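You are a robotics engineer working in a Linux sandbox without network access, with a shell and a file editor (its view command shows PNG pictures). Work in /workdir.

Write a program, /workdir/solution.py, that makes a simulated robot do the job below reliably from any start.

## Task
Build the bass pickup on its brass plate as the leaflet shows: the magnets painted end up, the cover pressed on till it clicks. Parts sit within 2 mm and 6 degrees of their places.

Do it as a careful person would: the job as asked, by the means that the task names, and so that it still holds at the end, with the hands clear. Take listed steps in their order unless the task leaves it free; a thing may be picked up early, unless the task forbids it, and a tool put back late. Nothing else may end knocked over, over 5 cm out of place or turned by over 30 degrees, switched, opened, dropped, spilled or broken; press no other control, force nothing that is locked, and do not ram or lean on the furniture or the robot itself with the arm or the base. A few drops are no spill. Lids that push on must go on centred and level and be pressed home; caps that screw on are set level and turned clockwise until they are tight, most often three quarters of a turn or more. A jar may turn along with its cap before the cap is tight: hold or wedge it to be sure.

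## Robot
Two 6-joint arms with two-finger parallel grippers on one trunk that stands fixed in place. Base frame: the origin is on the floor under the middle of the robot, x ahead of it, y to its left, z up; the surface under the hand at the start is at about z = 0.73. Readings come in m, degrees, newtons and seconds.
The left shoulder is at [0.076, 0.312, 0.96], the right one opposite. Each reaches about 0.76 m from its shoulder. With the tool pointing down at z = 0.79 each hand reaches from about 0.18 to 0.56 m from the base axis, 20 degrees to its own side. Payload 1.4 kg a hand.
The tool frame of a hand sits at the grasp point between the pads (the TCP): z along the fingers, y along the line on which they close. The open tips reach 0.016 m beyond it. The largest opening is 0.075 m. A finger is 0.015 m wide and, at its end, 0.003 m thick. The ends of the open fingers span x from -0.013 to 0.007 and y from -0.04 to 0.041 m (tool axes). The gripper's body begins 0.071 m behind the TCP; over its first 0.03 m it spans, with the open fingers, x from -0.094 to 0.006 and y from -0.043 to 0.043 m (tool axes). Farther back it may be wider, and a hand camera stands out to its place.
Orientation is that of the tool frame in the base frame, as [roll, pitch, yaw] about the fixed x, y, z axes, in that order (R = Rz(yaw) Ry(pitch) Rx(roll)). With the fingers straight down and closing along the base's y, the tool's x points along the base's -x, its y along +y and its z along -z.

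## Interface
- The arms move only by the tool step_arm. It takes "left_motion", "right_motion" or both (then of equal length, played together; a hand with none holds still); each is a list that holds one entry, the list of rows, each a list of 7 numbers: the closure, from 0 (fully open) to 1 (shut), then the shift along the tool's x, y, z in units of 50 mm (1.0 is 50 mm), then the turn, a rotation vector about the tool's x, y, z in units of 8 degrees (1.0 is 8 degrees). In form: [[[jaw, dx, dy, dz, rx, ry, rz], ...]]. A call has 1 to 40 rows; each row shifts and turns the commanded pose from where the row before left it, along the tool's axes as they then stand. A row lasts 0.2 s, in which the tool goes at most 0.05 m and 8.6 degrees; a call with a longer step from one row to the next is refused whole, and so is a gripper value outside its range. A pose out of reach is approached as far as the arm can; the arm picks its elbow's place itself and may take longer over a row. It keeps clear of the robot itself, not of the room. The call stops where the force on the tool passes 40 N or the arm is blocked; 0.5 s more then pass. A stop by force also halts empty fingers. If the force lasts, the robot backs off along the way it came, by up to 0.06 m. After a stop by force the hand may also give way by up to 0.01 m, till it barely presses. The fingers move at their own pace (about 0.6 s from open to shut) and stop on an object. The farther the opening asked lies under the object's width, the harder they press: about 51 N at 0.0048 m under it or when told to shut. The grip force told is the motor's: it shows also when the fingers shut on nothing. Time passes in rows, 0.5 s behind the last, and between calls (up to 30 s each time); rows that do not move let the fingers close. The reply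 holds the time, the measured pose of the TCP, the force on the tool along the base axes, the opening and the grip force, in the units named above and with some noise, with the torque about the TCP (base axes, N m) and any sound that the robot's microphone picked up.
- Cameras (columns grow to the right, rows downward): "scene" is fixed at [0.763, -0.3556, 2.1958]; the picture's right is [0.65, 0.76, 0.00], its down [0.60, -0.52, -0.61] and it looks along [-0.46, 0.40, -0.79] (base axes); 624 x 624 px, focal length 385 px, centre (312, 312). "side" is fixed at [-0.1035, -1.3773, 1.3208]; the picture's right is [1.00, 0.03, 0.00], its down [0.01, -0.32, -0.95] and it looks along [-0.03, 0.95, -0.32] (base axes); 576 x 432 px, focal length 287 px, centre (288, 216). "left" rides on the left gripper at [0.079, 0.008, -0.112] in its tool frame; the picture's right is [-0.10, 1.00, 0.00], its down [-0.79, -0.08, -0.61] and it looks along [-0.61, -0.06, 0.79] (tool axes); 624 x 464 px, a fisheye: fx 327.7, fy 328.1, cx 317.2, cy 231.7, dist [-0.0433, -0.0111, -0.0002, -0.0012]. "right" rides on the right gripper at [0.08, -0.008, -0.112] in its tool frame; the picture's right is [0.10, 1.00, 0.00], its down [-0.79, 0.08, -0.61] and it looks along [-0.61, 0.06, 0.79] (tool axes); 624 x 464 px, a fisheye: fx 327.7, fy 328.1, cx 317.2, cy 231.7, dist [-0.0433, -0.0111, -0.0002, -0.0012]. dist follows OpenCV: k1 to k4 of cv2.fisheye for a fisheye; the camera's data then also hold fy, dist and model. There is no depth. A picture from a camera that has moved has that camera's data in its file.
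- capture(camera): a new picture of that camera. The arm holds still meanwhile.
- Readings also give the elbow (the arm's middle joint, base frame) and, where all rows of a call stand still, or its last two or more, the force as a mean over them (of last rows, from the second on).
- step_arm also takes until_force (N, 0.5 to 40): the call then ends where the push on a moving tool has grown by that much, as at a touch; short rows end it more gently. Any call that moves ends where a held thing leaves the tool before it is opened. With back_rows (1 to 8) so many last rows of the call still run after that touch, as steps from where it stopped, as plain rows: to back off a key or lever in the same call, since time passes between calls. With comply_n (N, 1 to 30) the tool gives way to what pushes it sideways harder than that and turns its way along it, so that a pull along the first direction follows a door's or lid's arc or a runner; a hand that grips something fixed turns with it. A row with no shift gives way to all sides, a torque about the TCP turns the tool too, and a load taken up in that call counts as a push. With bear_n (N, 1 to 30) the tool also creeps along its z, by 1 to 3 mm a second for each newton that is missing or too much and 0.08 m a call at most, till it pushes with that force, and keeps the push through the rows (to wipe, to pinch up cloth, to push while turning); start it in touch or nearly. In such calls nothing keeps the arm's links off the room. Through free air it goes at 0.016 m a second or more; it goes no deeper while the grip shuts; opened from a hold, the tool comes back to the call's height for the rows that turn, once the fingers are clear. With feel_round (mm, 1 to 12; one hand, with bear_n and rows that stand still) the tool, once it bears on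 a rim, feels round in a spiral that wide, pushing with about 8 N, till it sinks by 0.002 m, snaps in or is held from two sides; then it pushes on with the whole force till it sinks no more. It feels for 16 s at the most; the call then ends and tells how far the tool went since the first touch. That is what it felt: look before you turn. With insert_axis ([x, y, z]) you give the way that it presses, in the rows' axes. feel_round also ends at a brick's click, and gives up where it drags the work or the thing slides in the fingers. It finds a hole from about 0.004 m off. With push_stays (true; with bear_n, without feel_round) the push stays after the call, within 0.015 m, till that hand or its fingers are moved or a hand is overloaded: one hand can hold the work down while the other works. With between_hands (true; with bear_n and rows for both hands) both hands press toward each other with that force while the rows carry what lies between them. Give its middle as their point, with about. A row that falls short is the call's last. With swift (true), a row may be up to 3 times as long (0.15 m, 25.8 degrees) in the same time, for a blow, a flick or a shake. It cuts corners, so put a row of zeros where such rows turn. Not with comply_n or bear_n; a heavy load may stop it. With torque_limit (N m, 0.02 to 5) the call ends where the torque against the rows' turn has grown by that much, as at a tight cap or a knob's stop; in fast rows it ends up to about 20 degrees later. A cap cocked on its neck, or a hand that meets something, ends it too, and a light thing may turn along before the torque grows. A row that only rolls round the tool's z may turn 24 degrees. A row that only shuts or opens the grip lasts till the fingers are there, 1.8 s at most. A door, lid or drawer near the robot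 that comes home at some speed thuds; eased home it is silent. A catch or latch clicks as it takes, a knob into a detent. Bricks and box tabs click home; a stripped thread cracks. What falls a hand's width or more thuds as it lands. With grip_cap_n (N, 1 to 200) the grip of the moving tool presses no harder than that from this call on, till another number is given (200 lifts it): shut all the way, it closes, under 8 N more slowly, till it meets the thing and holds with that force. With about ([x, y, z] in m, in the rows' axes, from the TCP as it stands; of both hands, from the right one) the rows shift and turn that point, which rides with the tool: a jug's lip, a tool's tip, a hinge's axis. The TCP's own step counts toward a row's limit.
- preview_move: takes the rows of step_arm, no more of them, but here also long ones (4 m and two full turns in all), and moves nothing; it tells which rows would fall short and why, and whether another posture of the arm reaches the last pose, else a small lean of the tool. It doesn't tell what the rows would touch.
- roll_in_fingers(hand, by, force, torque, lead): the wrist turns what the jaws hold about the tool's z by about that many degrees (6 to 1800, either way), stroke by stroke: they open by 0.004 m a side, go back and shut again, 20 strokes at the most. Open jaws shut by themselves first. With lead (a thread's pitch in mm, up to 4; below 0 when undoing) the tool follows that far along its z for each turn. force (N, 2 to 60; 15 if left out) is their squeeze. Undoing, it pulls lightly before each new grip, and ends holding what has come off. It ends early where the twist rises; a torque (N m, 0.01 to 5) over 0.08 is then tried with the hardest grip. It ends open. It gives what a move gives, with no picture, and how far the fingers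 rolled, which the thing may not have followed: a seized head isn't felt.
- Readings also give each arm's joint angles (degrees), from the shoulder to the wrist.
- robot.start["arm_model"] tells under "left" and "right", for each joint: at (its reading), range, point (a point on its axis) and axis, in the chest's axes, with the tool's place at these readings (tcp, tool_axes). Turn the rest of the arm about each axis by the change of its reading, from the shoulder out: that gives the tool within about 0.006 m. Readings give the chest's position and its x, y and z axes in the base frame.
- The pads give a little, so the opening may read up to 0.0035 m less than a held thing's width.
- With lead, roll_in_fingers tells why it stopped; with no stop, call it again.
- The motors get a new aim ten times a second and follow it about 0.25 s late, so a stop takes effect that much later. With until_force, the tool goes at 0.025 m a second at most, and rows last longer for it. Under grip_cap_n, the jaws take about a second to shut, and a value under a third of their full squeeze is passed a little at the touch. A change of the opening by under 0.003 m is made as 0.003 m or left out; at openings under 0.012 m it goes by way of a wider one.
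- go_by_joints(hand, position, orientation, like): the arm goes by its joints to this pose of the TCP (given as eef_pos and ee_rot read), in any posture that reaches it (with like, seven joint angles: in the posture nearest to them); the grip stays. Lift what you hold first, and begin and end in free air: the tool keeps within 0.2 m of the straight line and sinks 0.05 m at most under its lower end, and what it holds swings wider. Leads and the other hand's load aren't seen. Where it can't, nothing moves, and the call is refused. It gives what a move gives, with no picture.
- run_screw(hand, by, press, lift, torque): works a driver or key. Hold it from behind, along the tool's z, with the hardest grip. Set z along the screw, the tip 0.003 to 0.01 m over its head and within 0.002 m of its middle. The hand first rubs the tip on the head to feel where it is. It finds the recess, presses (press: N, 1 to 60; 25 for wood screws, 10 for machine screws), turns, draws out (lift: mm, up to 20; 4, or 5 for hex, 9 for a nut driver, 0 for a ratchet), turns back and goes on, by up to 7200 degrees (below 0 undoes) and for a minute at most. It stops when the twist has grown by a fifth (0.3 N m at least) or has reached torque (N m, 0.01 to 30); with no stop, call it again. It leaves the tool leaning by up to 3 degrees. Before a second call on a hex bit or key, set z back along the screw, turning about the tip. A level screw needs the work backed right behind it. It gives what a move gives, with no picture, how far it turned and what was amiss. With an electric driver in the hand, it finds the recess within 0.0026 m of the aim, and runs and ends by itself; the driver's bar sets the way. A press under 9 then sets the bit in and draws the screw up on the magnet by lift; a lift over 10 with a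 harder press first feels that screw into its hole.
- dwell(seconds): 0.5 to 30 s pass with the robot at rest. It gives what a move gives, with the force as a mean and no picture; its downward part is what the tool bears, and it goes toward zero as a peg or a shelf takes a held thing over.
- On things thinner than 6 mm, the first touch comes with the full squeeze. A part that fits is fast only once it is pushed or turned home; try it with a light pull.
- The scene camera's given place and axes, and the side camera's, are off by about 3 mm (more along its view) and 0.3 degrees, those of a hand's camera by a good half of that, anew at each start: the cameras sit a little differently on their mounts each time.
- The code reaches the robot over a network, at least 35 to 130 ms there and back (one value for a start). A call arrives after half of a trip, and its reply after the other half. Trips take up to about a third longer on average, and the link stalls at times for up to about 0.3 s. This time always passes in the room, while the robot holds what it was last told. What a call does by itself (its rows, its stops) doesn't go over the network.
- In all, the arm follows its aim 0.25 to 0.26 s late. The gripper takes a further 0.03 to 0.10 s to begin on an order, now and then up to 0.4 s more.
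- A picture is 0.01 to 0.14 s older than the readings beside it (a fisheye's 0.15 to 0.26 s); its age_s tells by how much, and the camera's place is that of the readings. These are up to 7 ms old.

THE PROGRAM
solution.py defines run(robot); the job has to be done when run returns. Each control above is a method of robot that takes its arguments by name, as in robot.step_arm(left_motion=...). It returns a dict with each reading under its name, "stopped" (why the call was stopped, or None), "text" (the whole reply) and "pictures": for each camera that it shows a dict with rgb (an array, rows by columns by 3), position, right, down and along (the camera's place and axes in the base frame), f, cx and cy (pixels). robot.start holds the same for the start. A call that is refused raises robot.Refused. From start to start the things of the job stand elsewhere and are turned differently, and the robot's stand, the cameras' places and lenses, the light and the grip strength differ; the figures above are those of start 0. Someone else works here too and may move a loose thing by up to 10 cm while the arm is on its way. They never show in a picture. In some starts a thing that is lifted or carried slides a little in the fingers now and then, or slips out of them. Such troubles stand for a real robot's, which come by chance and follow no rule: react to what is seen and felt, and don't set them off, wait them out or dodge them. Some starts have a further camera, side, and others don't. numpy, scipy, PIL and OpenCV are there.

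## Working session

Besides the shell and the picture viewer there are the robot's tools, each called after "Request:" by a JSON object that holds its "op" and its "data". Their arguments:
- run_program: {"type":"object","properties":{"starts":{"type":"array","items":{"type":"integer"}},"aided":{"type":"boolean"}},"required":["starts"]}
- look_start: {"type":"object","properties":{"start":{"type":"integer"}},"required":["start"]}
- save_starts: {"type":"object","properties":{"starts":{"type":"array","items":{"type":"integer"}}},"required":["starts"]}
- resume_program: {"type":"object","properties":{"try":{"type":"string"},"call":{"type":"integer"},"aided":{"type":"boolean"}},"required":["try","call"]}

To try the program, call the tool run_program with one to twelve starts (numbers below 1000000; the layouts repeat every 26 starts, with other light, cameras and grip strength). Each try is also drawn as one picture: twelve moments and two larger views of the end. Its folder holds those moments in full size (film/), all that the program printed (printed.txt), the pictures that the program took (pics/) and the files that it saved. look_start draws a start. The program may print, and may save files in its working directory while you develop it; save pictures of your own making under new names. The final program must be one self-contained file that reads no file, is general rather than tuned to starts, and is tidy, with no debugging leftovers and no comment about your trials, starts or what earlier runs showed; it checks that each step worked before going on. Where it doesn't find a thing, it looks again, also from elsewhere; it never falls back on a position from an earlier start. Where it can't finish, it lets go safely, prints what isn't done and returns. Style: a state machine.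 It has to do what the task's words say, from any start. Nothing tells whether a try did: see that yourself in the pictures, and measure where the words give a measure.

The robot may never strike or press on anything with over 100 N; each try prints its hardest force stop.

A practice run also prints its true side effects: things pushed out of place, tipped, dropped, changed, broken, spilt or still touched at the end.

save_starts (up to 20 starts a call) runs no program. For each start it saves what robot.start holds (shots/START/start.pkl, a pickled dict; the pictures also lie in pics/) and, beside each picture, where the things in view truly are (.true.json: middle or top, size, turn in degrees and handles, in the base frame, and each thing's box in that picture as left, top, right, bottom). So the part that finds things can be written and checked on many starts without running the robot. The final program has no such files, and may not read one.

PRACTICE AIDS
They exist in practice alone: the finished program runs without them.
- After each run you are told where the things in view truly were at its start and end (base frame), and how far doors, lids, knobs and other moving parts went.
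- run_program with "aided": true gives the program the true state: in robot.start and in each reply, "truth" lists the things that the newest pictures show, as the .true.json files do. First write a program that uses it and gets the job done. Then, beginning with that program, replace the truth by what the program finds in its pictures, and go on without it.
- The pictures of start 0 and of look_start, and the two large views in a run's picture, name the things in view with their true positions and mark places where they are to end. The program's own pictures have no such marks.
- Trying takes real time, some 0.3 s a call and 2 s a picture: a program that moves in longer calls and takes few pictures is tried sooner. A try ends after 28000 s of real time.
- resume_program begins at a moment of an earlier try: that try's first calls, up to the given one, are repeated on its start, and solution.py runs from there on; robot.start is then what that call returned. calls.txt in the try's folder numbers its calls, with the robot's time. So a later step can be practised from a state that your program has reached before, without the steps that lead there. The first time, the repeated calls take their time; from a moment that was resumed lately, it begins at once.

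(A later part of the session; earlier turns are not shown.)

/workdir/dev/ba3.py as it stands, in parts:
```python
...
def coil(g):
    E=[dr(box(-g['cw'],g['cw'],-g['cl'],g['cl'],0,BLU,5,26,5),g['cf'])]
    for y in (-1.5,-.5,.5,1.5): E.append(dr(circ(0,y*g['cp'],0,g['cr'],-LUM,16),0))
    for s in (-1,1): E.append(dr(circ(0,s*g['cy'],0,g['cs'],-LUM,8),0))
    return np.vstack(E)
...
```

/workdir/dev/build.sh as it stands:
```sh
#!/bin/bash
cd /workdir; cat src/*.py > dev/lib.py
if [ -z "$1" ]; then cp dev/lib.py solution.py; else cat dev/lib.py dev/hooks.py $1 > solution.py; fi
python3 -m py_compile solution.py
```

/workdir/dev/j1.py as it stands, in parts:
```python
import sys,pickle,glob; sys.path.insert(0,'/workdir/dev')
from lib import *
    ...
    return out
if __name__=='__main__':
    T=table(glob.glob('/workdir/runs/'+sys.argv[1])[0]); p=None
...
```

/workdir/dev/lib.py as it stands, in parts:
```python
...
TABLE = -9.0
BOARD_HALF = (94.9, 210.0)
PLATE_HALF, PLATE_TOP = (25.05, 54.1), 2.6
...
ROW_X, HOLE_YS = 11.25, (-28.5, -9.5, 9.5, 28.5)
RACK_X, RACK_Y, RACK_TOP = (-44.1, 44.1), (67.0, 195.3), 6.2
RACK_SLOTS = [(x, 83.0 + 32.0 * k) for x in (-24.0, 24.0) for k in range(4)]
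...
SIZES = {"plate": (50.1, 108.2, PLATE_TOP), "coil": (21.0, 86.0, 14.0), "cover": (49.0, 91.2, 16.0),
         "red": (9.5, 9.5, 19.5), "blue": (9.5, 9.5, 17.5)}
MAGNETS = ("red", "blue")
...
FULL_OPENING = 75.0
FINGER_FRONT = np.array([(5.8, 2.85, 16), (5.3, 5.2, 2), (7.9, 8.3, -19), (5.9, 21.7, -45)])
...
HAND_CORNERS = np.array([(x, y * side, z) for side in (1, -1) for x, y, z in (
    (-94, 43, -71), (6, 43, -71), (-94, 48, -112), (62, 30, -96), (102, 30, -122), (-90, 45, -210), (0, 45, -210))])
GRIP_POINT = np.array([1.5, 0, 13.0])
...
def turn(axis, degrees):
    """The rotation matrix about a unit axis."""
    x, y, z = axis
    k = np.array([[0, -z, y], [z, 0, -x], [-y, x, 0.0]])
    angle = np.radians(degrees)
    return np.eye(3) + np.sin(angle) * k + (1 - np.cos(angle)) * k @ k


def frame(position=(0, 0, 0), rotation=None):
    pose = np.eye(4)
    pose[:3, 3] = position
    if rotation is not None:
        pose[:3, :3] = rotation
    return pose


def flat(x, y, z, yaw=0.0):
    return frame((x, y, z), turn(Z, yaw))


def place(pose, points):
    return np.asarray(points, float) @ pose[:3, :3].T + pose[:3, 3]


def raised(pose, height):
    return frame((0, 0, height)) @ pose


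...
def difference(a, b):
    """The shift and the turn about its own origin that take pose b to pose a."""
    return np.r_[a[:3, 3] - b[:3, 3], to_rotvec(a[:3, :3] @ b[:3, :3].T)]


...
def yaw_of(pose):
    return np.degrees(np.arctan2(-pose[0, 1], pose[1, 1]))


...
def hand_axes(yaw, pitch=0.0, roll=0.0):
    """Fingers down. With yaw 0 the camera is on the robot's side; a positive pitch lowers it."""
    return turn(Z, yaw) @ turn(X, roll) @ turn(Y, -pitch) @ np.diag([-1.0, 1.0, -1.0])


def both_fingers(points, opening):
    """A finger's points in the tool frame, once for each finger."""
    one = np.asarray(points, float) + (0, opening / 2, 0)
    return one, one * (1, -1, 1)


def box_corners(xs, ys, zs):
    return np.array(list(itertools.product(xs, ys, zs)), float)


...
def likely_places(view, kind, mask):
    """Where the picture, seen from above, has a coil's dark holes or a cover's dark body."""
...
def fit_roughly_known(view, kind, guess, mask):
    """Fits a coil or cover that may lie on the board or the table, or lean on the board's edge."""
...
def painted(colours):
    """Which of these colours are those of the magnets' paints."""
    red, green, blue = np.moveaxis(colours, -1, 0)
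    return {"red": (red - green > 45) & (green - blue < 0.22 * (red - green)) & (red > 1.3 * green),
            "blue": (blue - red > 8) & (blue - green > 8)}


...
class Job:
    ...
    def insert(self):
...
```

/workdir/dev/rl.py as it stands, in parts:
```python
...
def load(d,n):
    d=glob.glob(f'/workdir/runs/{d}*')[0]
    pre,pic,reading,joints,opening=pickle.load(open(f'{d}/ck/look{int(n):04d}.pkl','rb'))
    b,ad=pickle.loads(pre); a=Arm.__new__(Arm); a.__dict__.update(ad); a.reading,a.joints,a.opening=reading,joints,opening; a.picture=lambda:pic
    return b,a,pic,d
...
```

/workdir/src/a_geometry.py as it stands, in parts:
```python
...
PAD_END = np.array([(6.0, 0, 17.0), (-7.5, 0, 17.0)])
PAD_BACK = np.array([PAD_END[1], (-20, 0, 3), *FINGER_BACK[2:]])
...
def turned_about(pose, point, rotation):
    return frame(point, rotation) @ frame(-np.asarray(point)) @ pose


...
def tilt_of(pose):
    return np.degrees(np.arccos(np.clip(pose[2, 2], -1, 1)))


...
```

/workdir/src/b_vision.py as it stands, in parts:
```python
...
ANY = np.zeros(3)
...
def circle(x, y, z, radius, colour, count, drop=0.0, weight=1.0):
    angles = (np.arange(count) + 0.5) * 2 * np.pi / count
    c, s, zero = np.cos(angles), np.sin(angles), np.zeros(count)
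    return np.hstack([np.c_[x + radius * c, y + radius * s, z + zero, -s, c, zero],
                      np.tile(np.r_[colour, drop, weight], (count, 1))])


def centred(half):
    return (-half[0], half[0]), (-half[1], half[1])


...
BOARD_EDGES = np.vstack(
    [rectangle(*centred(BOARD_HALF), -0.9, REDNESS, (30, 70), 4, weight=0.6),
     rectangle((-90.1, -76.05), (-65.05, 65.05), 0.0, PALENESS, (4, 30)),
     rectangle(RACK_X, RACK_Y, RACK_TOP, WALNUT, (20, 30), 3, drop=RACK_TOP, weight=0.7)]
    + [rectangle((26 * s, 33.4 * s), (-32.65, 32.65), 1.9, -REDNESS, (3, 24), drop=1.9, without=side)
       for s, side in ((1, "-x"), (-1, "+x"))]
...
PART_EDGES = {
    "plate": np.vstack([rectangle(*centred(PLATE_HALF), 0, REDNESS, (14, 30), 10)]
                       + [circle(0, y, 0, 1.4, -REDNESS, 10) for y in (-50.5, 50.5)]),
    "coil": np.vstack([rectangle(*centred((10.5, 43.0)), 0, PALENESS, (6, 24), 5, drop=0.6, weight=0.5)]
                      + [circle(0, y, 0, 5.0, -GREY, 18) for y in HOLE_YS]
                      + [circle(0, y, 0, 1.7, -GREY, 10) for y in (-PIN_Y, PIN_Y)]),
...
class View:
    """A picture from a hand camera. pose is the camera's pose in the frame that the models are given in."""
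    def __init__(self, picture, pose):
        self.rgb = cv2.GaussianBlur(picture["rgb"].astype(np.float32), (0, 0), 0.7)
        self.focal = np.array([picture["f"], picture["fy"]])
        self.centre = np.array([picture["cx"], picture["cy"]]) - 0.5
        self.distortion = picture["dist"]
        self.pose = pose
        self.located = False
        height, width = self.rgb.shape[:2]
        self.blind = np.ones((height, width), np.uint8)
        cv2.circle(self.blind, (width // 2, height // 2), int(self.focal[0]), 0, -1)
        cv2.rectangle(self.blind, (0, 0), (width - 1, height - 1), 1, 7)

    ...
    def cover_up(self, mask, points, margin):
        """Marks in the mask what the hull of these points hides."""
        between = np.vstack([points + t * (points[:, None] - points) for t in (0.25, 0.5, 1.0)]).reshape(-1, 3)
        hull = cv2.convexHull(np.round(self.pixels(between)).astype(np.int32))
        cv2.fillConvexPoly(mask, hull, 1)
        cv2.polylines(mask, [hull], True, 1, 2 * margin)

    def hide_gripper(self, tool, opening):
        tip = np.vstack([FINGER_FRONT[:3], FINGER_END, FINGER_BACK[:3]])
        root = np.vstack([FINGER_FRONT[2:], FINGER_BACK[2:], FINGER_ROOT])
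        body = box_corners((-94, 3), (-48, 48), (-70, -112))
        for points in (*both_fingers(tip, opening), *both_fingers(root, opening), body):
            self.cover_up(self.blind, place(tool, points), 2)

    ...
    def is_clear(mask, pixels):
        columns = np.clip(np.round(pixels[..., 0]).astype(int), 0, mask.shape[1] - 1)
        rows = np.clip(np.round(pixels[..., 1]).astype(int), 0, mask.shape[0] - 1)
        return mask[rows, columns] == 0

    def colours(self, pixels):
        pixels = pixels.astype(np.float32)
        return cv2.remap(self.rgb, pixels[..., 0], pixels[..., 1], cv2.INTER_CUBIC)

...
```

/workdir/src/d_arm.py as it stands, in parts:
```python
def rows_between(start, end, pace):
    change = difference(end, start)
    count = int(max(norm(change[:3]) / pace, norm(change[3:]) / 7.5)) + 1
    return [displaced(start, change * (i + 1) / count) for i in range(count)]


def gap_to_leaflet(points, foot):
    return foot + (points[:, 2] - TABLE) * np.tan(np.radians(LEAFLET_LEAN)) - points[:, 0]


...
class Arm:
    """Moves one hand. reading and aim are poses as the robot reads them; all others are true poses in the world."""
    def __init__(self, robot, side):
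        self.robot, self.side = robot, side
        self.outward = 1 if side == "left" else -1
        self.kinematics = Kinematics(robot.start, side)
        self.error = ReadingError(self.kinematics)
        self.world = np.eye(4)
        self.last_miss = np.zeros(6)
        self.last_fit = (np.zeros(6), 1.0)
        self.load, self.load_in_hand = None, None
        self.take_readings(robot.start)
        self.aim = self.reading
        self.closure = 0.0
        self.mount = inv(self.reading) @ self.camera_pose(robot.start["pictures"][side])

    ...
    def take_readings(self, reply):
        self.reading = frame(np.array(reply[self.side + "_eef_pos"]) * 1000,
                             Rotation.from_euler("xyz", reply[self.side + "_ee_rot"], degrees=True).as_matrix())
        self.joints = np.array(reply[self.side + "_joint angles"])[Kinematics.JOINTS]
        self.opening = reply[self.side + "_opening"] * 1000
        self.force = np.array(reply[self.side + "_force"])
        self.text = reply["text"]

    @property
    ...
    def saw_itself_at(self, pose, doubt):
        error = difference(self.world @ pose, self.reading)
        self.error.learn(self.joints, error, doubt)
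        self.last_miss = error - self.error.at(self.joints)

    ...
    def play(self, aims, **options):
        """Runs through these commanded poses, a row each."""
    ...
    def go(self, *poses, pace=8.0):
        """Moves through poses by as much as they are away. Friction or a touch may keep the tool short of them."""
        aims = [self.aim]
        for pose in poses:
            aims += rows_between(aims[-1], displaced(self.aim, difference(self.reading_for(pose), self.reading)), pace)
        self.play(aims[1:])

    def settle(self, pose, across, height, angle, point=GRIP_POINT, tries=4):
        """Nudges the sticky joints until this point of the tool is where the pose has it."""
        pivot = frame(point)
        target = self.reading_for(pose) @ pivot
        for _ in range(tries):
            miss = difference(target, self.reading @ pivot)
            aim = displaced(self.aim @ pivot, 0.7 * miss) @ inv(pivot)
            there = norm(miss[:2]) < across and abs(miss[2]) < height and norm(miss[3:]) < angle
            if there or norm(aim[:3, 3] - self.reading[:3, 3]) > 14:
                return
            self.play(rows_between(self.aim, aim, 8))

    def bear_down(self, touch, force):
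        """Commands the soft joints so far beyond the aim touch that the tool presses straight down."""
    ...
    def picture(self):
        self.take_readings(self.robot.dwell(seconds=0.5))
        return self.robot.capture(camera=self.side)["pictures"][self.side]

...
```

View /tmp/p.png

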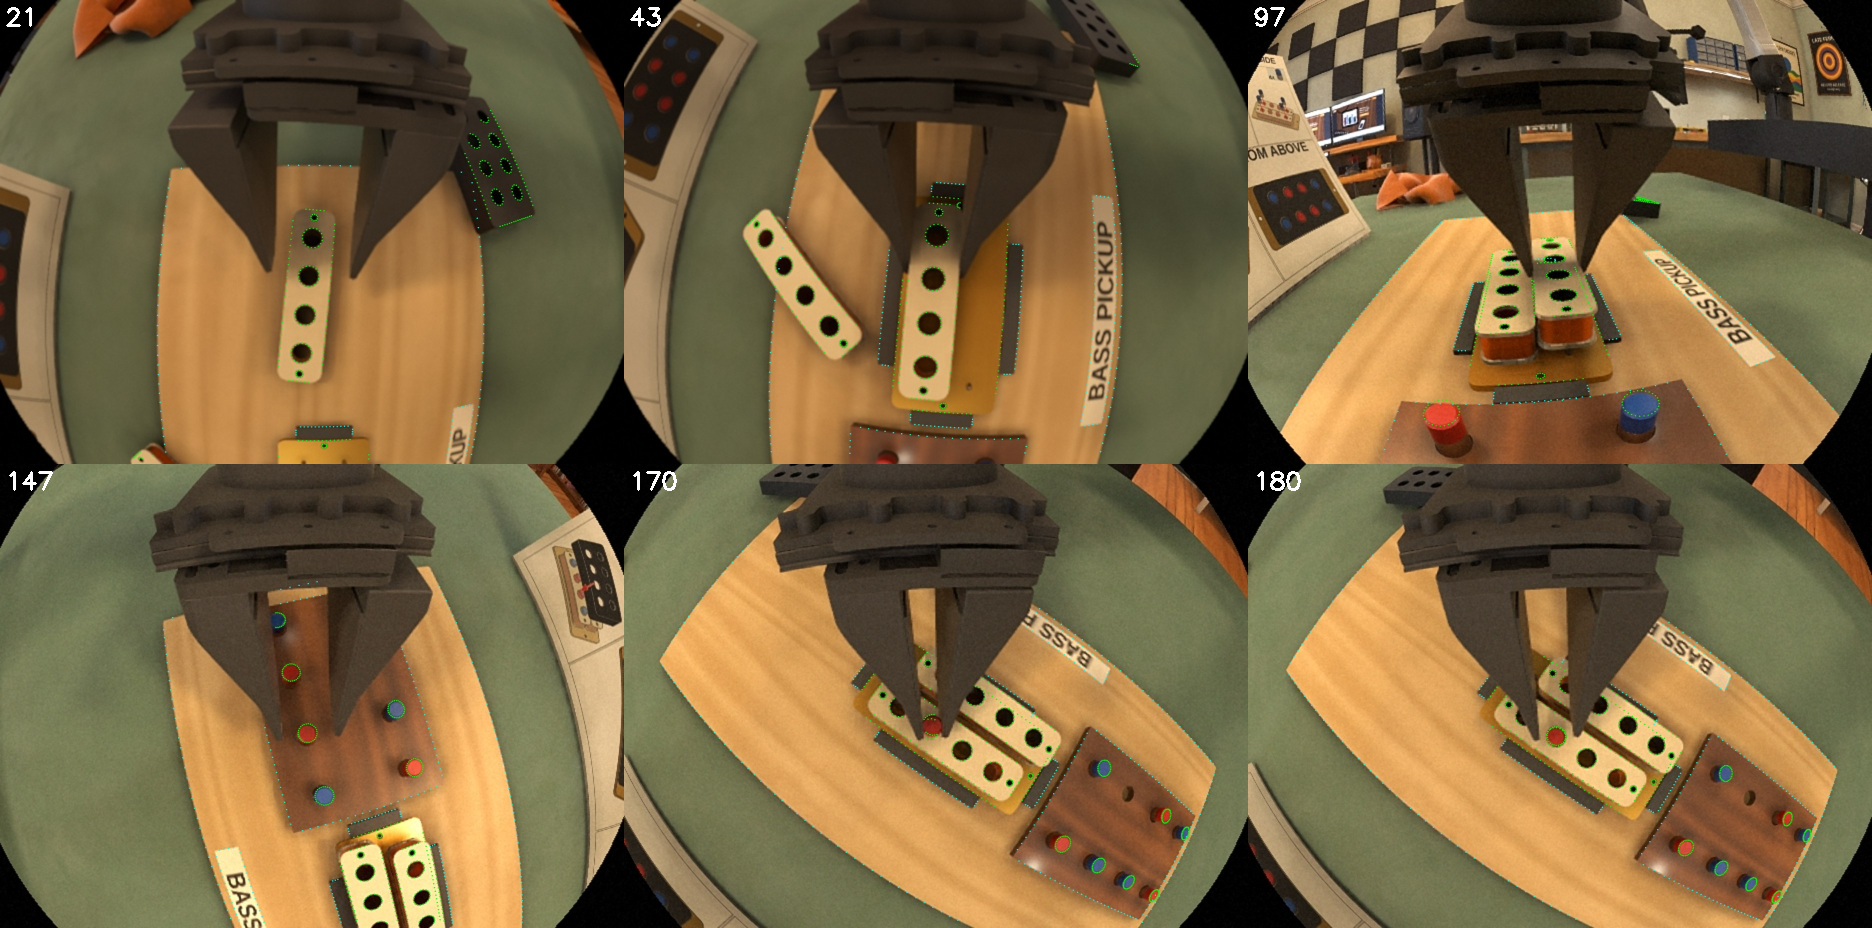

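```bash
cd /workdir && python3 - <<'EOF'
import re
p='src/d_arm.py'; s=open(p).read()
s=s.replace("count = int(max(norm(change[:3]) / pace, norm(change[3:]) / 7.5)) + 1","count = int(max(norm(change[:3]) / pace, norm(change[3:]) / min(pace, 7.5))) + 1")
s=s.replace('''        self.last_fit = (np.zeros(6), 1.0)
        self.load, self.load_in_hand = None, None
''','''        self.last_fit = (np.zeros(6), 1.0)
        self.load, self.load_in_hand = None, None
        self.heard_click = False
''')
s=s.replace('''        self.text = reply["text"]
''','''        self.heard_click |= "click" in reply["text"]
''')
s=s.replace('''    def settle(self, pose''','''    def come_down_to(self, pose, pace=6.0):
        """Gets over a pose first, and then down to it."""
        away = self.pose[:3, 3] - pose[:3, 3]
        self.go(raised(pose, np.clip(away[2], 0, norm(away[:2]))), pose, pace=pace)

    def return_to(self, aim, pace=5.0):
        self.play(rows_between(self.aim, aim, pace))

    def settle(self, pose''')
s=s.replace("            self.play(rows_between(self.aim, aim, 8))\n\n    def bear_down","            self.return_to(aim, 8)\n\n    def bear_down")
s=s.replace("def return_to(","def aim_at(").replace("self.return_to(","self.aim_at(")
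open(p,'w').write(s)
p='src/b_vision.py'; s=open(p).read()
s=s.replace("        self.located = False\n","        self.located = self.shows_load = False\n")
open(p,'w').write(s)
EOF
cat > src/e_bench.py <<'EOF'
class Part:
    """A coil, magnet, cover or the plate. seat is the place in the pickup that it has taken."""

    def __init__(self, kind, pose):
        self.kind, self.pose = kind, pose
        self.size = np.array(SIZES[kind])
        self.seat = None
        self.seen_from = np.inf
        heights = (0, -self.size[2])
        if kind in MAGNETS:
            self.outline = np.vstack([circle(0, 0, z, self.size[0] / 2, ANY, 8)[:, :3] for z in heights])
        else:
            self.outline = box_corners(*centred(self.size[:2] / 2), heights)

    @property
    def middle(self):
        return place(self.pose, (0, 0, -self.size[2] / 2))

    def gap_to(self, points):
        local = place(inv(self.pose), points) + (0, 0, self.size[2] / 2)
        if self.kind in MAGNETS:
            local = np.c_[norm(local[:, :2], axis=1), np.zeros(len(local)), local[:, 2]]
        return gap_to_box(local, self.size / 2)

    def level(self, height):
        self.pose = flat(*self.pose[:2, 3], height, yaw_of(self.pose))


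def gap_to_box(points, half):
    beyond = np.abs(points) - half
    return norm(np.maximum(beyond, 0), axis=1) + np.minimum(beyond.max(1), 0)


class Seat:
    """A place in the pickup, given on the plate."""

    def __init__(self, kind, x, y):
        self.kind = kind
        self.on_plate = frame((x, y, SIZES[kind][2]))


SEATS = ([Seat("coil", x, 0) for x in (ROW_X, -ROW_X)]
         + [Seat(colour, x, y * side) for colour, y in (("red", HOLE_YS[2]), ("blue", HOLE_YS[3]))
            for x in (ROW_X, -ROW_X) for side in (-1, 1)]
         + [Seat("cover", 0, 0)])
WANTED = {kind: sum(seat.kind == kind for seat in SEATS) for kind in ("coil", "cover", *MAGNETS)}
FIXTURES = [((0, 0, TABLE - 50), (2000, 2000, 50)), ((0, 0, TABLE / 2), (*BOARD_HALF, -TABLE / 2)),
            ((0, np.mean(RACK_Y), 0), (RACK_X[1], np.ptp(RACK_Y) / 2, RACK_TOP)), ((0, 0, 0), (33.4, 62.5, 1.9))]
NEARBY = sorted(itertools.product(range(-35, 36, 7), range(-35, 36, 7), [0]), key=norm)[:81]
CLOSE_VIEW = 230.0


class Bench:
    """What is known of the things on the bench, kept up to date from the hand cameras."""

    def __init__(self):
        self.plate = Part("plate", frame((0, 0, PLATE_TOP)))
        self.parts = []
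        self.leaflet = np.inf
        self.last_loss = None

    def count(self, kind):
        return sum(part.kind == kind for part in self.parts)

    def missing(self):
        return [kind for kind, number in WANTED.items() if self.count(kind) < number]

    def forget(self, part):
        self.parts.remove(part)
        self.last_loss = part.pose[:2, 3]

    def taker_of(self, seat):
        return next((part for part in self.parts if part.seat is seat), None)

    def pose_of(self, goal):
        """The pose of a seat or of a free spot; a magnet's seat goes by the coil that takes it."""
        if not isinstance(goal, Seat):
            return goal
        pose = self.plate.pose @ goal.on_plate
        coils = [part for part in self.parts if part.kind == "coil" and part.seat]
        if goal.kind in MAGNETS and len(coils) == 2:
            holes = np.vstack([place(coil.pose, [(0, y, 0) for y in HOLE_YS]) for coil in coils])
            pose[:2, 3] = holes[norm(holes - pose[:3, 3], axis=1).argmin(), :2]
        return pose

    def offset(self, part, goal):
        """How far beside and how far above its goal a part is, at its worst corner."""
        corners = np.zeros((1, 3)) if part.kind in MAGNETS else part.outline[part.outline[:, 2] == 0]
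        actual = place(inv(self.pose_of(goal)) @ part.pose, corners)
        beside = min(norm(actual[:, :2] - way * corners[:, :2], axis=1).max() for way in (1, -1))
        return beside, actual[:, 2].max()

    def gap_to(self, points, but=None):
        """How near these points come to anything."""
        gaps = [gap_to_leaflet(points, self.leaflet).min() - 10]
        gaps += [gap_to_box(points - middle, half).min() for middle, half in FIXTURES]
        gaps += [part.gap_to(points).min() for part in (self.plate, *self.parts) if part is not but]
        return min(gaps)

    def mask(self, view, target=None):
        """Hides the gripper and the parts; with a target, only the parts that may be in front of it."""
        mask, eye = view.blind.copy(), view.pose[:3, 3]
        for part in self.parts:
            if target is None or part is not target and (
                    norm(part.middle - eye) < norm(target.middle - eye) or part.pose[2, 3] > target.pose[2, 3] + 1):
                view.cover_up(mask, place(part.pose, part.outline), 2)
        return mask

    def look(self, arm):
        """Takes a picture and brings the hand's pose and the parts' poses up to date."""
        view = View(arm.picture(), arm.pose @ arm.mount)
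        view.hide_gripper(arm.pose, arm.opening)
        view.located = self.locate(arm, view)
        if arm.load:
            view.shows_load = self.follow_load(arm, view)
        for part in (*self.parts, self.plate):
            if part is self.plate or part.seat:
                self.follow_seated(view, part)
            elif part is not arm.load:
                self.follow_loose(view, part)
        return view

    def locate(self, arm, view):
        """Finds from the board's edges where the camera is, trying nearby places if the expected one doesn't fit."""
        guess, best, most = view.pose, None, 0
        joints, share = arm.last_fit
        enough = min(share - 0.06, 0.92) if np.abs(arm.joints - joints).max() < 15 else 0.92
        for shift in NEARBY:
            fit = self.fit_board(arm, view, frame(shift) @ guess, (8, 5, 3) if best else (4, 3), (5, 5, 5, 1, 1, 1))
            merit = (fit.met + 8) / (fit.shown + 16) - norm(fit.pose[:3, 3] - guess[:3, 3]) / 600
            if merit > most:
                best, most = fit, merit
            if best.met > 0.95 * best.shown + 2 or not any(shift) and (best.share > enough or best.shown < 25):
                break
        best = self.fit_board(arm, view, best.pose, (3, 2), (2, 2, 2, 1, 1, 1))
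        located = best.met >= 25 and best.share > (0.72 if best.met > 90 else 0.83)
        view.pose = best.pose if located else guess
        if located:
            arm.saw_itself_at(view.pose @ inv(arm.mount), 0.4 + 60 / best.met)
            arm.last_fit = (arm.joints, best.share)
        return located

    def fit_board(self, arm, view, camera, reaches, spread):
        """A fit whose pose is the camera's, starting from this one."""
        view.pose, tool = camera, camera @ inv(arm.mount)
        if arm.load:
            arm.load.pose = tool @ arm.load_in_hand
        fit = view.fit(np.eye(4), BOARD_EDGES, reaches, spread, self.mask(view), frame(tool[:3, 3]))
        fit.pose = inv(fit.pose) @ camera
        return fit

    @staticmethod
    def share_in_view(view, part, mask):
        return view.is_clear(mask, view.pixels(place(part.pose, PART_EDGES[part.kind][:, :3]))).mean()

    def follow_seated(self, view, part):
        """Refits the plate, or a part on it, within the play that it has."""
        if part.kind in MAGNETS:
            part.pose[:2, 3] = self.pose_of(part.seat)[:2, 3]
        elif view.located and norm(part.middle - view.pose[:3, 3]) < CLOSE_VIEW:
            mask, height = self.mask(view, part), part.pose[2, 3]
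            if self.share_in_view(view, part, mask) > 0.3:
                fit = view.fit(part.pose, PART_EDGES[part.kind], (4, 3, 2), (1, 1, 0.05, 0.05, 0.05, 1), mask)
                if fit.share > 0.75:
                    part.pose = fit.pose
                    part.level(height)

    def follow_loose(self, view, part):
        """Refits a coil or cover that lies in view, and forgets one that is no longer there."""
        distance = norm(part.middle - view.pose[:3, 3])
        close = distance < CLOSE_VIEW
        if part.kind in MAGNETS or not (close or view.located and distance < part.seen_from):
            return
        edges, mask = PART_EDGES[part.kind], self.mask(view, part)
        in_view = self.share_in_view(view, part, mask)
        if in_view < (0.3 if close else 0.8):
            return
        spread = np.array((3, 3, 2, 3, 3, 3) if close else (3, 3, 0.2, 1, 1, 3))
        fit = view.fit(part.pose, edges, (4, 3, 2), spread, mask)
        if fit.share < 0.85 and close and in_view > 0.5:
            fit = max(fit, view.fit(part.pose, edges, (14, 10, 6, 4, 3, 2), spread, mask),
                      fit_roughly_known(view, part.kind, part.pose, mask), key=lambda fit: fit.met)
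        if fit.share > (0.7 if close and in_view > 0.5 else 0.8):
            part.pose, part.seen_from = fit.pose, distance
        elif close and in_view > 0.7:
            self.forget(part)

    def follow_load(self, arm, view):
        """Refits the part in the hand, where it may have slid, and tells whether it shows there."""
        part, edges, mask = arm.load, PART_EDGES[arm.load.kind], view.blind
        guess, spread = arm.pose @ arm.load_in_hand, np.array((1.5, 0.3, 2, 1, 3, 1))
        if part.kind in MAGNETS:
            across_pads = place(arm.load_in_hand, edges[:, :3])[:, 1] - arm.load_in_hand[1, 3]
            edges, mask, spread = edges[np.abs(across_pads) < 3.2], 0 * mask, np.array((0.3, 0.1, 2, 0.01, 0.01, 0.01))
        pivot = arm.pose @ frame(GRIP_POINT)
        fit = view.fit(guess, edges, (4, 3, 2), spread, mask, pivot)
        if fit.share < 0.85:
            wide = view.fit(guess, edges, (14, 10, 6, 4, 3, 2), 2 * spread, mask, pivot)
            fit = wide if wide.met > 1.1 * fit.met else fit
        part.pose = fit.pose if fit.share > 0.55 else guess
        arm.load_in_hand = inv(arm.pose) @ part.pose
        return fit.share > 0.55

    @staticmethod
    def paint_at(view, pose, mask):
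        """The paint on a magnet's top face at this pose: "red", "blue", None or "hidden"."""
        pixels = view.pixels(place(pose, np.vstack([circle(0, 0, -1, radius, ANY, 8)[:, :3] for radius in (1.5, 3)])))
        if view.is_clear(mask, pixels).mean() < 0.9:
            return "hidden"
        return next((colour for colour, has in painted(view.colours(pixels[None])).items() if has.mean() > 0.5), None)

    def confirm_magnet(self, view, magnet, spread):
        """Refits a standing magnet, or forgets it if its painted end isn't there."""
        paint = self.paint_at(view, magnet.pose, view.blind)
        fit = view.fit(magnet.pose, PART_EDGES[magnet.kind], (6, 4, 3, 2), (*spread, 0.01, 0.01, 0.01))
        if fit.share > 0.7 and fit.met > 12 and self.paint_at(view, fit.pose, view.blind) in (magnet.kind, "hidden"):
            magnet.pose = fit.pose
        elif paint not in (magnet.kind, "hidden"):
            self.forget(magnet)

    def search(self, view):
        """Adds the parts that are missing from the list and show in this view."""
        for kind in ("cover", "coil"):
            if self.count(kind) == WANTED[kind]:
                continue
            mask = self.mask(view)
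            view.cover_up(mask, box_corners(RACK_X, RACK_Y, (0, RACK_TOP)), 1)
            for guess in likely_places(view, kind, mask):
                fit = fit_roughly_known(view, kind, guess, mask)
                sure = fit.share > {"cover": 0.72, "coil": 0.85}[kind] and fit.shown > 0.8 * len(PART_EDGES[kind])
                apart = all(part.gap_to(fit.pose[None, :3, 3])[0] > 3 for part in self.parts)
                if sure and apart and self.count(kind) < WANTED[kind]:
                    self.parts.append(Part(kind, fit.pose))
        for (x, y), colour in itertools.product(RACK_SLOTS, MAGNETS):
            pose = frame((x, y, SIZES[colour][2]))
            if self.count(colour) < WANTED[colour] and self.paint_at(view, pose, self.mask(view)) == colour:
                self.parts.append(Part(colour, pose))


EOF
cat > src/f_plan.py <<'EOF'
def finger_points():
    """Points all over a finger, close together near its end."""
    points = []
    for z in (17, 14, 11, 7, 3, -3, -10, -19, -27, -35):
        front, thickness = (np.interp(-z, -FINGER_FRONT[:, 2], FINGER_FRONT[:, i]) for i in (0, 1))
        back = np.interp(-z, -PAD_BACK[:, 2], PAD_BACK[:, 0])
        points += itertools.product(np.linspace(back, front, int(min((front - back) / 4, 7)) + 2), (0, thickness), [z])
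    return np.array(points)


FINGER_POINTS = finger_points()
HOVER = 45.0
DEEP_GRIP, SHALLOW_GRIP = 9.0, 3.0
MAGNET_LEAN = 13.0
PITCHES = (-24, -16, -8, 0, 10, 20, 28, 36, 42)
FREE_SPOTS = [(0, -130), (-45, -130), (45, -130), (0, -160), (-62, 0), (62, 0), (-68, 130), (68, 130)]


def hand_points(tool, opening):
    return place(tool, np.vstack([*both_fingers(FINGER_POINTS, opening), HAND_CORNERS]))


def grip_at(yaw, pitch, depth, offset=0.0):
    """The tool's pose on a part's top face, with the fingers' lowest points this far below it."""
    axes = hand_axes(yaw, pitch)
    position = -axes @ (PAD_END.mean(0) + 0.08 * pitch * X)
    position[2] = -depth - (PAD_END @ axes.T)[:, 2].min()
    return frame(position + (0, offset, 0), axes)


def depth_of(grip):
    return -place(grip, PAD_END)[:, 2].min()


class Move:
    """How a part gets from where it lies to its goal, which is a seat or a free spot.

    The hand, opened to the width opening, takes the part at pick and then holds it at hold (both in
    the part's frame). At the goal the part is turned by spin, a magnet is tipped by lean to find
    its hole, and the hand opens to the width release.
    """

    def __init__(self, arm, part, goal, pitch, hold):
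        self.arm, self.part, self.goal, self.pitch, self.hold = arm, part, goal, pitch, hold
        self.pick = self.opening = self.spin = self.lean = self.release = None


class Planner:
    """Chooses hands and postures that are in reach, clear of other things and give the camera a good view."""

    def __init__(self, arms, bench):
        self.arms, self.bench = arms, bench
        self.failures = []

    @staticmethod
    def strain(arm, tool, heights=(0, HOVER)):
        slack = arm.slack(tool, heights)
        return np.inf if slack < 2 else 100 / slack

    def room(self, tool, part, extras):
        """The widest opening, by one of these extras, with which the hand stays clear, and a cost for being near things."""
        for extra in extras:
            gap = self.bench.gap_to(hand_points(tool, part.size[0] + extra), but=part)
            if gap > 1.0:
                return part.size[0] + extra, 8 / gap + 30 / extra
        return None, np.inf

    def viewpoint(self, point, distance=100, pitches=(-20, 0, 20)):
        """A hand and a pose from which its camera looks down on a point."""
        options = [(np.inf, -1, None, None)]
        for arm, pitch, yaw in itertools.product(self.arms, pitches, range(-120, 121, 30)):
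            axes = hand_axes(yaw, pitch)
            tool = frame(point - axes @ (0, 0, distance), axes)
            if self.bench.gap_to(hand_points(tool, FULL_OPENING)) > 0.3 * distance:
                options.append((abs(pitch - pitches[0]) + self.strain(arm, tool, (0,)), len(options), arm, tool))
        return min(options)[2:]

    def press(self, part):
        """A hand, and a pose in the part's frame, with its shut fingertips on the middle of the top face."""
        options = [(np.inf, -1, None, None)]
        for arm, pitch, yaw in itertools.product(self.arms, (-16, -8, 0, 10, 20, 28, 36), range(-180, 180, 15)):
            grip = grip_at(yaw, pitch, 0)
            cost = abs(pitch) / 2 + self.dislike(arm, pitch)
            gap = self.bench.gap_to(hand_points(part.pose @ grip, 0), but=part)
            if gap > 1 and cost < min(options)[0]:
                options.append((cost + 15 / gap + self.strain(arm, part.pose @ grip), len(options), arm, grip))
        return min(options)[2:]

    def dislike(self, arm, pitch):
        """A cost for postures like those that have just failed."""
        return sum(6 / (1 + abs(pitch - move.pitch) / 5) for move in self.failures if move.arm is arm)

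    def beside_a_coil(self, part, goal):
        return part.kind == "coil" and isinstance(goal, Seat) and any(other.seat for other in self.bench.parts)

    def drop(self, move):
        """How far above its goal a part has to be let go, because the fingers land on a coil."""
        if self.beside_a_coil(move.part, move.goal):
            return depth_of(move.hold)
        if move.part.kind in MAGNETS and isinstance(move.goal, Seat):
            return depth_of(move.hold) + 1 + SIZES["coil"][2] - move.part.size[2]
        return 0.0

    def plan_pick(self, move, offset):
        """Chooses how the hand comes to the part, and gives the cost."""
        part, depth, least = move.part, depth_of(move.hold), np.inf
        if part.kind in MAGNETS:
            turns, rolls = range(-180, 180, 20), (0,)
        else:
            turns, rolls = (-90, 90), (0, -6, 6, -12, 12, -18, 18)
        for roll, yaw in itertools.product(rolls, turns):
            hold = grip_at(yaw, move.pitch, depth, offset * np.sign(yaw))
            pick = turned_about(hold, (0, 0, -depth / 2), turn(Y, roll))
            cost = abs(roll) + (self.strain(move.arm, part.pose @ pick) if abs(roll) < least else np.inf)
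            if cost < least:
                opening, crowding = self.room(part.pose @ pick, part, (14, 9, 6, 4))
                if cost + crowding < least:
                    least, move.pick, move.opening, move.hold = cost + crowding, pick, opening, hold
        return least

    def plan_placing(self, move):
        """Chooses how the held part is brought to its goal, and gives the cost."""
        arm, part, pose, least = move.arm, move.part, self.bench.pose_of(move.goal), np.inf
        for spin in range(-180, 180, 20 if part.kind in MAGNETS else 180):
            tool = raised(pose @ flat(0, 0, 0, spin) @ move.hold, self.drop(move))
            cost, lean = self.strain(arm, tool) + abs(spin) / 60 * (part.kind in MAGNETS), 0
            if cost < least and part.kind in MAGNETS and isinstance(move.goal, Seat):
                foot = pose[:3, 3] + Z * (SIZES["coil"][2] - part.size[2])
                entering = raised(tool, SIZES["coil"][2] - self.drop(move))
                strain, lean = min((self.strain(arm, turned_about(entering, foot, turn(tool[:3, 1], lean)), (0, 15))
                                    + (lean > 0), lean) for lean in (-MAGNET_LEAN, MAGNET_LEAN))
                cost += strain / 2
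            if cost < least:
                release, crowding = self.room(raised(tool, 1.3 * self.beside_a_coil(part, move.goal)), part, (6, 4))
                if cost + crowding < least:
                    least, move.spin, move.lean, move.release = cost + crowding, spin, lean, release
        return least

    def plan(self, part, goal):
        """The best move of a part to its goal and its cost, or None."""
        depth = SHALLOW_GRIP if self.beside_a_coil(part, goal) else DEEP_GRIP
        offsets = (0,) if part.kind in MAGNETS else (0, -8, 8, -16, 16)
        grips = [((pitch + 24) * 0.35 + abs(offset) + self.dislike(arm, pitch), arm, pitch, offset)
                 for arm, pitch, offset in itertools.product(self.arms, PITCHES, offsets)]
        least, best = np.inf, None
        for awkwardness, arm, pitch, offset in sorted(grips, key=lambda grip: grip[0]):
            if awkwardness + 20 > least:
                break
            move = Move(arm, part, goal, pitch, grip_at(90, pitch, depth, offset))
            cost = awkwardness + self.plan_placing(move)
            if cost + 6 < least:
                cost += self.plan_pick(move, offset)
                if cost < least and self.plan_placing(move) < np.inf:
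                    least, best = cost, move
        return least, best

    def free_spots(self, part):
        """Poses on the board where a part has room to be put down and taken again."""
        for (x, y), yaw in itertools.product(FREE_SPOTS, (0,) if part.kind in MAGNETS else (0, 45, -45, 90)):
            pose = flat(x, y, part.size[2], yaw)
            ground = box_corners(*[np.linspace(-half, half, 12) for half in part.size[:2] / 2], [7 - part.size[2]])
            points = place(pose, ground)
            if (np.abs(points[:, :2]) < BOARD_HALF).all() and self.bench.gap_to(points, but=part) > 6.9:
                yield pose

    def plan_for(self, seat):
        """A move that fills a seat, or else one that brings a part for it within better reach."""
        parts = [part for part in self.bench.parts if part.kind == seat.kind and not part.seat]
        for part in parts:
            move = self.plan(part, seat)[1]
            if move:
                return move
        for part in parts:
            for spot in self.free_spots(part):
                move = self.plan(part, spot)[1]
                if move and self.plan(Part(part.kind, spot), seat)[1]:
                    return move
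        return None


EOF
cat > dev/sim.py <<'EOF'
import sys,pickle,json,time; sys.path.insert(0,'/workdir/dev')
from lib import *
np.set_printoptions(precision=1,suppress=True,linewidth=200)
class R: pass
def setup(s):
    r=R(); r.start=pickle.load(open(f'/workdir/shots/{s}/start.pkl','rb'))
    T={}
    import glob
    for f in glob.glob(f'/workdir/shots/{s}/pics/*.true.json'):
        for t in json.load(open(f))['things']: T[(t['name'],tuple(t['centre']))]=t
    T=list(T.values())
    C={(550,-50):(0,20),(500,0):(1,18,25),(500,-50):(2,8,19),(500,-100):(3,9,10,13,21),(500,50):(4,12,23,24),(500,100):(5,),(550,50):(6,14),(550,100):(7,),(550,0):(11,15,16,17,22)}
    c=[k for k,v in C.items() if s%26 in v][0]
    arms=[Arm(r,x) for x in ('right','left')]
    for a in arms: a.world=frame((*c,739))
    b=Bench(); b.leaflet=165
    for t in T:
        for kind in ('coil','cover'):
            if kind in t['name']:
                m=np.array(t['centre'])*1000-(*c,739); yaw=t['yaw']+90
                o=np.abs(m[:2])-BOARD_HALF; k=o.argmax(); n=np.zeros(3); n[k]=np.sign(m[k])
                Rm=turn(np.cross(Z,n),t['tilt'])@turn(Z,yaw)
                b.parts.append(Part(kind,frame(m,Rm)@frame((0,0,SIZES[kind][2]/2))))
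    for (x,y),col in zip(RACK_SLOTS,'blue red red blue red blue blue red'.split()): b.parts.append(Part(col,frame((x,y,SIZES[col][2]))))
    return arms,b,c
def desc(m,b):
    if m is None: return 'NONE'
    g=b.pose_of(m.goal)
    return ('' if isinstance(m.goal,Seat) else 'STAGE:')+f"{m.arm.side[0]}p{m.pitch:.0f}"+('' if not m.lean else '+' if m.lean<0 else '-')+(f"r{norm(difference(m.pick,m.hold)[3:]):.0f}" if norm(m.pick-m.hold)>1e-6 else '')+f"s{m.arm.slack(m.part.pose@m.pick):.0f}/{m.arm.slack(g@flat(0,0,0,m.spin)@m.hold):.0f}"
if __name__=='__main__':
  for s in map(int,sys.argv[1:]):
    arms,b,c=setup(s); P=Planner(arms,b); out=[]; t0=time.time()
    for seat in SEATS:
        ps=[p for p in b.parts if p.kind==seat.kind and not p.seat]
        if not ps: out.append('-'); b.parts.append(Part(seat.kind,b.pose_of(seat))); b.parts[-1].seat=seat; continue
        m=P.plan_for(seat); out.append(desc(m,b))
        if m and not isinstance(m.goal,Seat):
            m.part.pose=m.goal; m=P.plan_for(seat); out.append(desc(m,b))
        p=m.part if m else ps[0]
        p.pose=b.pose_of(seat); p.seat=seat
    a,g=P.press(b.parts[[p.kind for p in b.parts].index('cover')])
    out.append('press:%s p%.0f y%.0f'%(a.side[0],np.degrees(np.arcsin(-g[2,0])),yaw_of(g)) if a else 'NOPRESS')
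    a,g=P.viewpoint(np.array([0,0,18.]),60,(20,10,30,0))
    out.append('insp:%s p%.0f y%.0f'%(a.side[0],np.degrees(np.arcsin(-g[2,0])),yaw_of(g)) if a else 'NOINSP')
    print(s,c,*out,f'{time.time()-t0:.0f}s',flush=True)
EOF
dev/build.sh && (python3 dev/sim.py 0 1 2 3 4 5 6 7 8 9 10 11 12 > /tmp/s1.txt & python3 dev/sim.py 13 14 15 16 17 18 19 20 21 22 23 24 25 > /tmp/s2.txt; wait; cat /tmp/s1.txt /tmp/s2.txt)
```

```text
0 (550, -50) rp42s31/15 rp-24s30/11 rp36+s23/30 rp42+s24/33 rp36+s17/34 lp36+s34/23 rp28+s19/25 lp36+s41/22 rp42+s19/39 lp36+s32/26 rp28s38/11 press:r p20 y30 insp:r p20 y30 29s
1 (500, 0) rp36s16/22 rp20s41/17 lp-16-s25/12 lp-16-s30/14 lp-16-s19/11 lp-16-s22/13 lp-16-s23/10 lp-16-s32/16 lp-16-s20/9 lp-16-s23/15 rp20s26/14 press:r p20 y30 insp:r p20 y30 21s
2 (500, -50) rp-24s10/9 rp-24s30/9 rp-16-s7/16 rp28+s19/31 rp28+s20/36 lp-16-s21/8 rp20+s20/27 lp-16-s30/11 rp36+s24/43 lp-16-s20/10 rp-24s39/9 press:r p10 y30 insp:r p20 y30 25s
3 (500, -100) lp42s7/15 rp-24s27/15 rp-16+s14/20 rp28+s27/35 rp-16-s13/25 rp36+s21/43 rp-16+s22/24 rp-16-s8/21 rp-16+s8/28 rp28+s17/37 rp-16s25/14 press:r p-0 y90 insp:r p20 y30 25s
4 (500, 50) lp-24s28/10 rp28s50/15 lp-16-s32/18 lp-16-s32/20 lp-16-s21/19 lp-16-s23/19 lp-16-s30/15 lp-16-s32/22 lp-16-s25/20 lp-16-s22/21 lp20s12/21 press:l p10 y-30 insp:l p20 y-30 17s
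5 (500, 100) lp20s19/23 lp-24s5/15 lp-16+s32/22 lp-16+s33/23 lp-16+s23/22 lp-16-s27/25 lp-16-s32/21 lp-16+s34/24 lp-16-s22/20 lp-16+s24/18 lp-24s17/16 press:l p-0 y-90 insp:l p20 y-30 14s
6 (550, 50) lp42s20/15 rp42s21/11 lp28+s37/21 lp28+s39/23 lp28+s27/26 lp-16-s19/12 lp28+s36/19 lp28+s40/25 lp28+s29/24 lp-16-s18/14 lp36s24/16 press:l p20 y-30 insp:l p20 y-30 27s
7 (550, 100) lp-24r6s8/16 NONE lp-16-s21/9 lp-16-s24/5 lp-16-s16/15 lp-16+s17/16 lp-16-s23/11 lp-16-s27/8 lp-16-s18/13 lp-16+s18/17 lp28s17/16 press:l p-0 y90 insp:l p20 y-30 43s
8 (500, -50) rp-24s8/10 rp-24s22/9 rp-16-s7/16 rp28+s19/31 rp28+s20/36 lp-16-s21/8 rp20+s21/27 lp-16-s30/11 rp36+s24/43 lp-16-s20/10 rp-24s39/9 press:r p10 y30 insp:r p20 y30 26s
9 (500, -100) rp-24s11/16 rp-24s29/15 rp-16+s15/20 rp28+s27/35 rp-16-s13/25 rp36+s21/43 rp-16+s22/24 rp-16-s8/21 rp-16+s8/28 rp28+s17/37 rp-24s38/16 press:r p-0 y90 insp:r p20 y30 21s
10 (500, -100) rp10s14/19 rp0s28/19 rp-16+s15/21 rp28+s27/35 rp-16-s13/25 rp36+s21/43 rp-16+s22/24 rp-16-s8/21 rp-16+s8/28 rp28+s17/37 rp-24s38/16 press:r p-0 y90 insp:r p20 y30 20s
11 (550, 0) lp-24s38/6 rp42s24/18 lp36+s40/23 lp28+s37/17 lp36+s30/27 lp28+s30/22 rp36+s20/28 lp28+s38/20 lp36+s33/25 lp28+s28/25 rp-24s29/5 press:r p28 y30 insp:r p20 y30 28s
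12 (500, 50) lp-24s8/10 rp28s30/15 lp-16-s32/18 lp-16-s32/20 lp-16-s21/19 lp-16-s23/19 lp-16-s30/15 lp-16-s32/22 lp-16-s25/20 lp-16-s22/21 lp20s12/21 press:l p10 y-30 insp:l p20 y-30 17s
13 (500, -100) rp-24s14/16 rp-24s40/15 rp-16+s15/20 rp28+s27/35 rp-16-s13/25 rp36+s21/43 rp-16+s22/24 rp-16-s8/21 rp-16+s8/28 rp28+s17/37 rp0s31/16 press:r p-0 y90 insp:r p20 y30 21s
14 (550, 50) lp-24s6/11 rp42s8/11 lp28+s37/21 lp28+s39/23 lp28+s27/26 lp-16-s18/12 lp28+s36/19 lp28+s40/25 lp28+s29/24 lp-16-s17/14 rp42s43/6 press:l p20 y-30 insp:l p20 y-30 28s
15 (550, 0) lp42s50/10 rp-24s16/5 lp36+s40/23 lp28+s37/17 lp36+s30/27 lp28+s30/22 rp36+s20/28 lp28+s38/20 lp36+s33/25 lp28+s28/25 rp36s49/10 press:l p28 y-30 insp:l p20 y-30 32s
16 (550, 0) lp-24r18s10/7 rp36s34/14 lp36+s40/23 lp28+s36/17 lp36+s30/27 lp28+s29/22 rp36+s20/28 lp28+s38/20 lp36+s33/25 lp28+s28/25 rp-24s30/5 press:l p28 y-30 insp:l p20 y-30 30s
17 (550, 0) lp42r18s7/11 rp36s31/14 lp36+s40/23 lp28+s37/17 lp36+s30/27 lp28+s30/22 rp36+s20/28 lp28+s38/20 lp36+s33/25 lp28+s28/25 rp42s41/14 press:l p28 y-30 insp:l p20 y-30 32s
18 (500, 0) rp42r12s7/25 rp20s19/17 lp-16-s25/12 lp-16-s30/14 lp-16-s19/11 lp-16-s22/13 lp-16-s23/10 lp-16-s32/16 lp-16-s20/9 lp-16-s23/15 rp20s33/14 press:l p20 y-30 insp:l p20 y-30 23s
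19 (500, -50) rp-24r6s5/10 rp10s29/18 rp-16-s7/16 rp28+s19/31 rp28+s20/36 lp-16-s21/8 rp20+s20/27 lp-16-s30/11 rp36+s24/43 lp-16-s20/10 rp-24s41/9 press:r p10 y30 insp:r p20 y30 27s
20 (550, -50) rp36s31/12 rp28s38/15 rp36+s23/30 rp42+s24/33 rp36+s17/34 lp36+s34/23 rp28+s19/25 lp36+s41/22 rp42+s19/39 lp36+s32/26 rp-24s30/11 press:r p20 y30 insp:r p20 y30 30s
21 (500, -100) rp-24s13/16 rp-24s29/15 rp-16+s15/20 rp28+s27/35 rp-16-s13/25 rp36+s21/43 rp-16+s22/24 rp-16-s8/21 rp-16+s8/28 rp28+s17/37 rp-24s29/16 press:r p-0 y90 insp:r p20 y30 21s
22 (550, 0) rp42s15/10 rp-24s13/5 lp36+s40/23 lp28+s37/17 lp36+s31/27 lp28+s30/22 rp36+s20/27 lp28+s38/20 lp36+s33/25 lp28+s28/25 rp-24s30/5 press:l p28 y-30 insp:l p20 y-30 30s
23 (500, 50) rp36s36/16 rp28s47/16 lp-16-s32/18 lp-16-s32/20 lp-16-s21/19 lp-16-s23/19 lp-16-s30/15 lp-16-s32/22 lp-16-s25/20 lp-16-s22/21 lp28s18/25 press:l p10 y-30 insp:l p20 y-30 18s
24 (500, 50) lp28s14/23 rp28s34/15 lp-16-s32/18 lp-16-s32/20 lp-16-s21/19 lp-16-s23/19 lp-16-s30/15 lp-16-s32/22 lp-16-s25/20 lp-16-s22/21 rp28s48/12 press:l p10 y-30 insp:l p20 y-30 19s
25 (500, 0) lp42s17/25 rp20s27/17 lp-16-s25/12 lp-16-s30/14 lp-16-s19/11 lp-16-s22/13 lp-16-s23/10 lp-16-s32/16 lp-16-s20/9 lp-16-s23/15 rp20s38/14 press:r p20 y30 insp:r p20 y30 22s
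```

```bash
cd /workdir && cat > /tmp/t.py <<'EOF'
import sys; sys.path.insert(0,'/workdir/dev')
from sim import *
arms,b,c=setup(7); P=Planner(arms,b)
for p in b.parts[:3]: print(p.kind,p.pose[:3,3],yaw_of(p.pose),tilt_of(p.pose), p.pose[:3,2])
co=[p for p in b.parts if p.kind=='coil']
for p in co:
  print('coil',p.pose[:3,3], len(list(P.free_spots(p))))
  for arm in arms:
    for pitch in PITCHES+(48,54):
      r=[]
      for yaw in (-90,90):
        for roll in (-24,-18,-12,0,12,18,24):
            hold=grip_at(yaw,pitch,9); pick=turned_about(hold,(0,0,-4.5),turn(Y,roll))
            s=arm.slack(p.pose@pick,(0,)); s2=arm.slack(p.pose@pick,(0,45))
            if s>1: r.append((yaw,roll,round(s),round(s2),round(b.gap_to(hand_points(p.pose@pick,27),but=p),1)))
      if r: print(arm.side,pitch,r)
EOF
python3 /tmp/t.py
```

```text
coil [ 110.  -200.     8.7] -15.751459532422642 35.0 [0.6 0.  0.8]
coil [  10. -135.   14.] -5.0 0.0 [0. 0. 1.]
cover [ -52. -135.   16.] 3.0000000000000004 0.0 [0. 0. 1.]
coil [ 110.  -200.     8.7] 5
coil [  10. -135.   14.] 10
right -24 [(-90, -24, 5, 5, np.float64(-1.3)), (-90, -18, 4, 4, np.float64(0.2)), (-90, -12, 4, 4, np.float64(1.7)), (-90, 0, 4, 4, np.float64(5.0))]
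right -16 [(-90, -24, 3, 3, np.float64(-1.3)), (-90, -18, 2, 2, np.float64(0.2)), (-90, -12, 2, 2, np.float64(1.7)), (-90, 0, 3, 3, np.float64(5.0))]
right 0 [(90, -24, 14, 14, np.float64(-1.3)), (90, -18, 5, 3, np.float64(0.2))]
right 10 [(90, -24, 23, 23, np.float64(-1.2)), (90, -18, 17, 17, np.float64(0.2)), (90, -12, 9, 9, np.float64(1.7))]
right 20 [(90, -24, 29, 29, np.float64(-1.2)), (90, -18, 24, 24, np.float64(0.2)), (90, -12, 18, 18, np.float64(1.8))]
right 28 [(90, -24, 32, 32, np.float64(-1.2)), (90, -18, 28, 28, np.float64(0.3)), (90, -12, 23, 23, np.float64(1.8)), (90, 0, 8, 7, np.float64(5.1))]
right 36 [(90, -24, 35, 35, np.float64(-1.2)), (90, -18, 31, 31, np.float64(0.3)), (90, -12, 26, 26, np.float64(1.8)), (90, 0, 15, 15, np.float64(5.1))]
right 42 [(90, -24, 36, 36, np.float64(-1.1)), (90, -18, 33, 33, np.float64(0.3)), (90, -12, 29, 29, np.float64(1.8)), (90, 0, 18, 18, np.float64(5.1))]
right 48 [(90, -24, 37, 37, np.float64(-1.1)), (90, -18, 34, 34, np.float64(0.3)), (90, -12, 30, 30, np.float64(1.8)), (90, 0, 21, 21, np.float64(5.1)), (90, 12, 5, 5, np.float64(1.8))]
right 54 [(90, -24, 38, 38, np.float64(-1.1)), (90, -18, 35, 35, np.float64(0.3)), (90, -12, 32, 32, np.float64(1.9)), (90, 0, 24, 24, np.float64(5.2)), (90, 12, 11, 11, np.float64(1.9))]
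left -24 [(90, -24, 8, 8, np.float64(-1.3)), (90, -18, 8, 8, np.float64(0.2)), (90, -12, 8, 8, np.float64(1.7))]
left -16 [(90, -24, 7, 7, np.float64(-1.3)), (90, -18, 6, 6, np.float64(0.2)), (90, -12, 6, 6, np.float64(1.7))]
left -8 [(90, -24, 4, 4, np.float64(-1.3)), (90, -18, 4, 4, np.float64(0.2)), (90, -12, 4, 4, np.float64(1.7))]
left 0 [(90, -24, 2, 2, np.float64(-1.3)), (90, -18, 2, 2, np.float64(0.2))]
left 10 [(-90, -24, 13, 13, np.float64(-1.2)), (-90, -18, 1, 0, np.float64(0.2))]
left 20 [(-90, -24, 20, 20, np.float64(-1.2)), (-90, -18, 14, 14, np.float64(0.2))]
left 28 [(-90, -24, 24, 24, np.float64(-1.2)), (-90, -18, 19, 19, np.float64(0.3)), (-90, -12, 11, 11, np.float64(1.8))]
left 36 [(-90, -24, 27, 27, np.float64(-1.2)), (-90, -18, 22, 22, np.float64(0.3)), (-90, -12, 16, 16, np.float64(1.8))]
left 42 [(-90, -24, 28, 28, np.float64(-1.1)), (-90, -18, 24, 24, np.float64(0.3)), (-90, -12, 18, 18, np.float64(1.8))]
left 48 [(-90, -24, 29, 29, np.float64(-1.1)), (-90, -18, 25, 25, np.float64(0.3)), (-90, -12, 20, 20, np.float64(1.8)), (-90, 0, 2, -1, np.float64(5.1))]
left 54 [(-90, -24, 30, 30, np.float64(-3.1)), (-90, -18, 26, 26, np.float64(-1.7)), (-90, -12, 22, 22, np.float64(0.2)), (-90, 0, 8, 8, np.float64(5.2))]
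```

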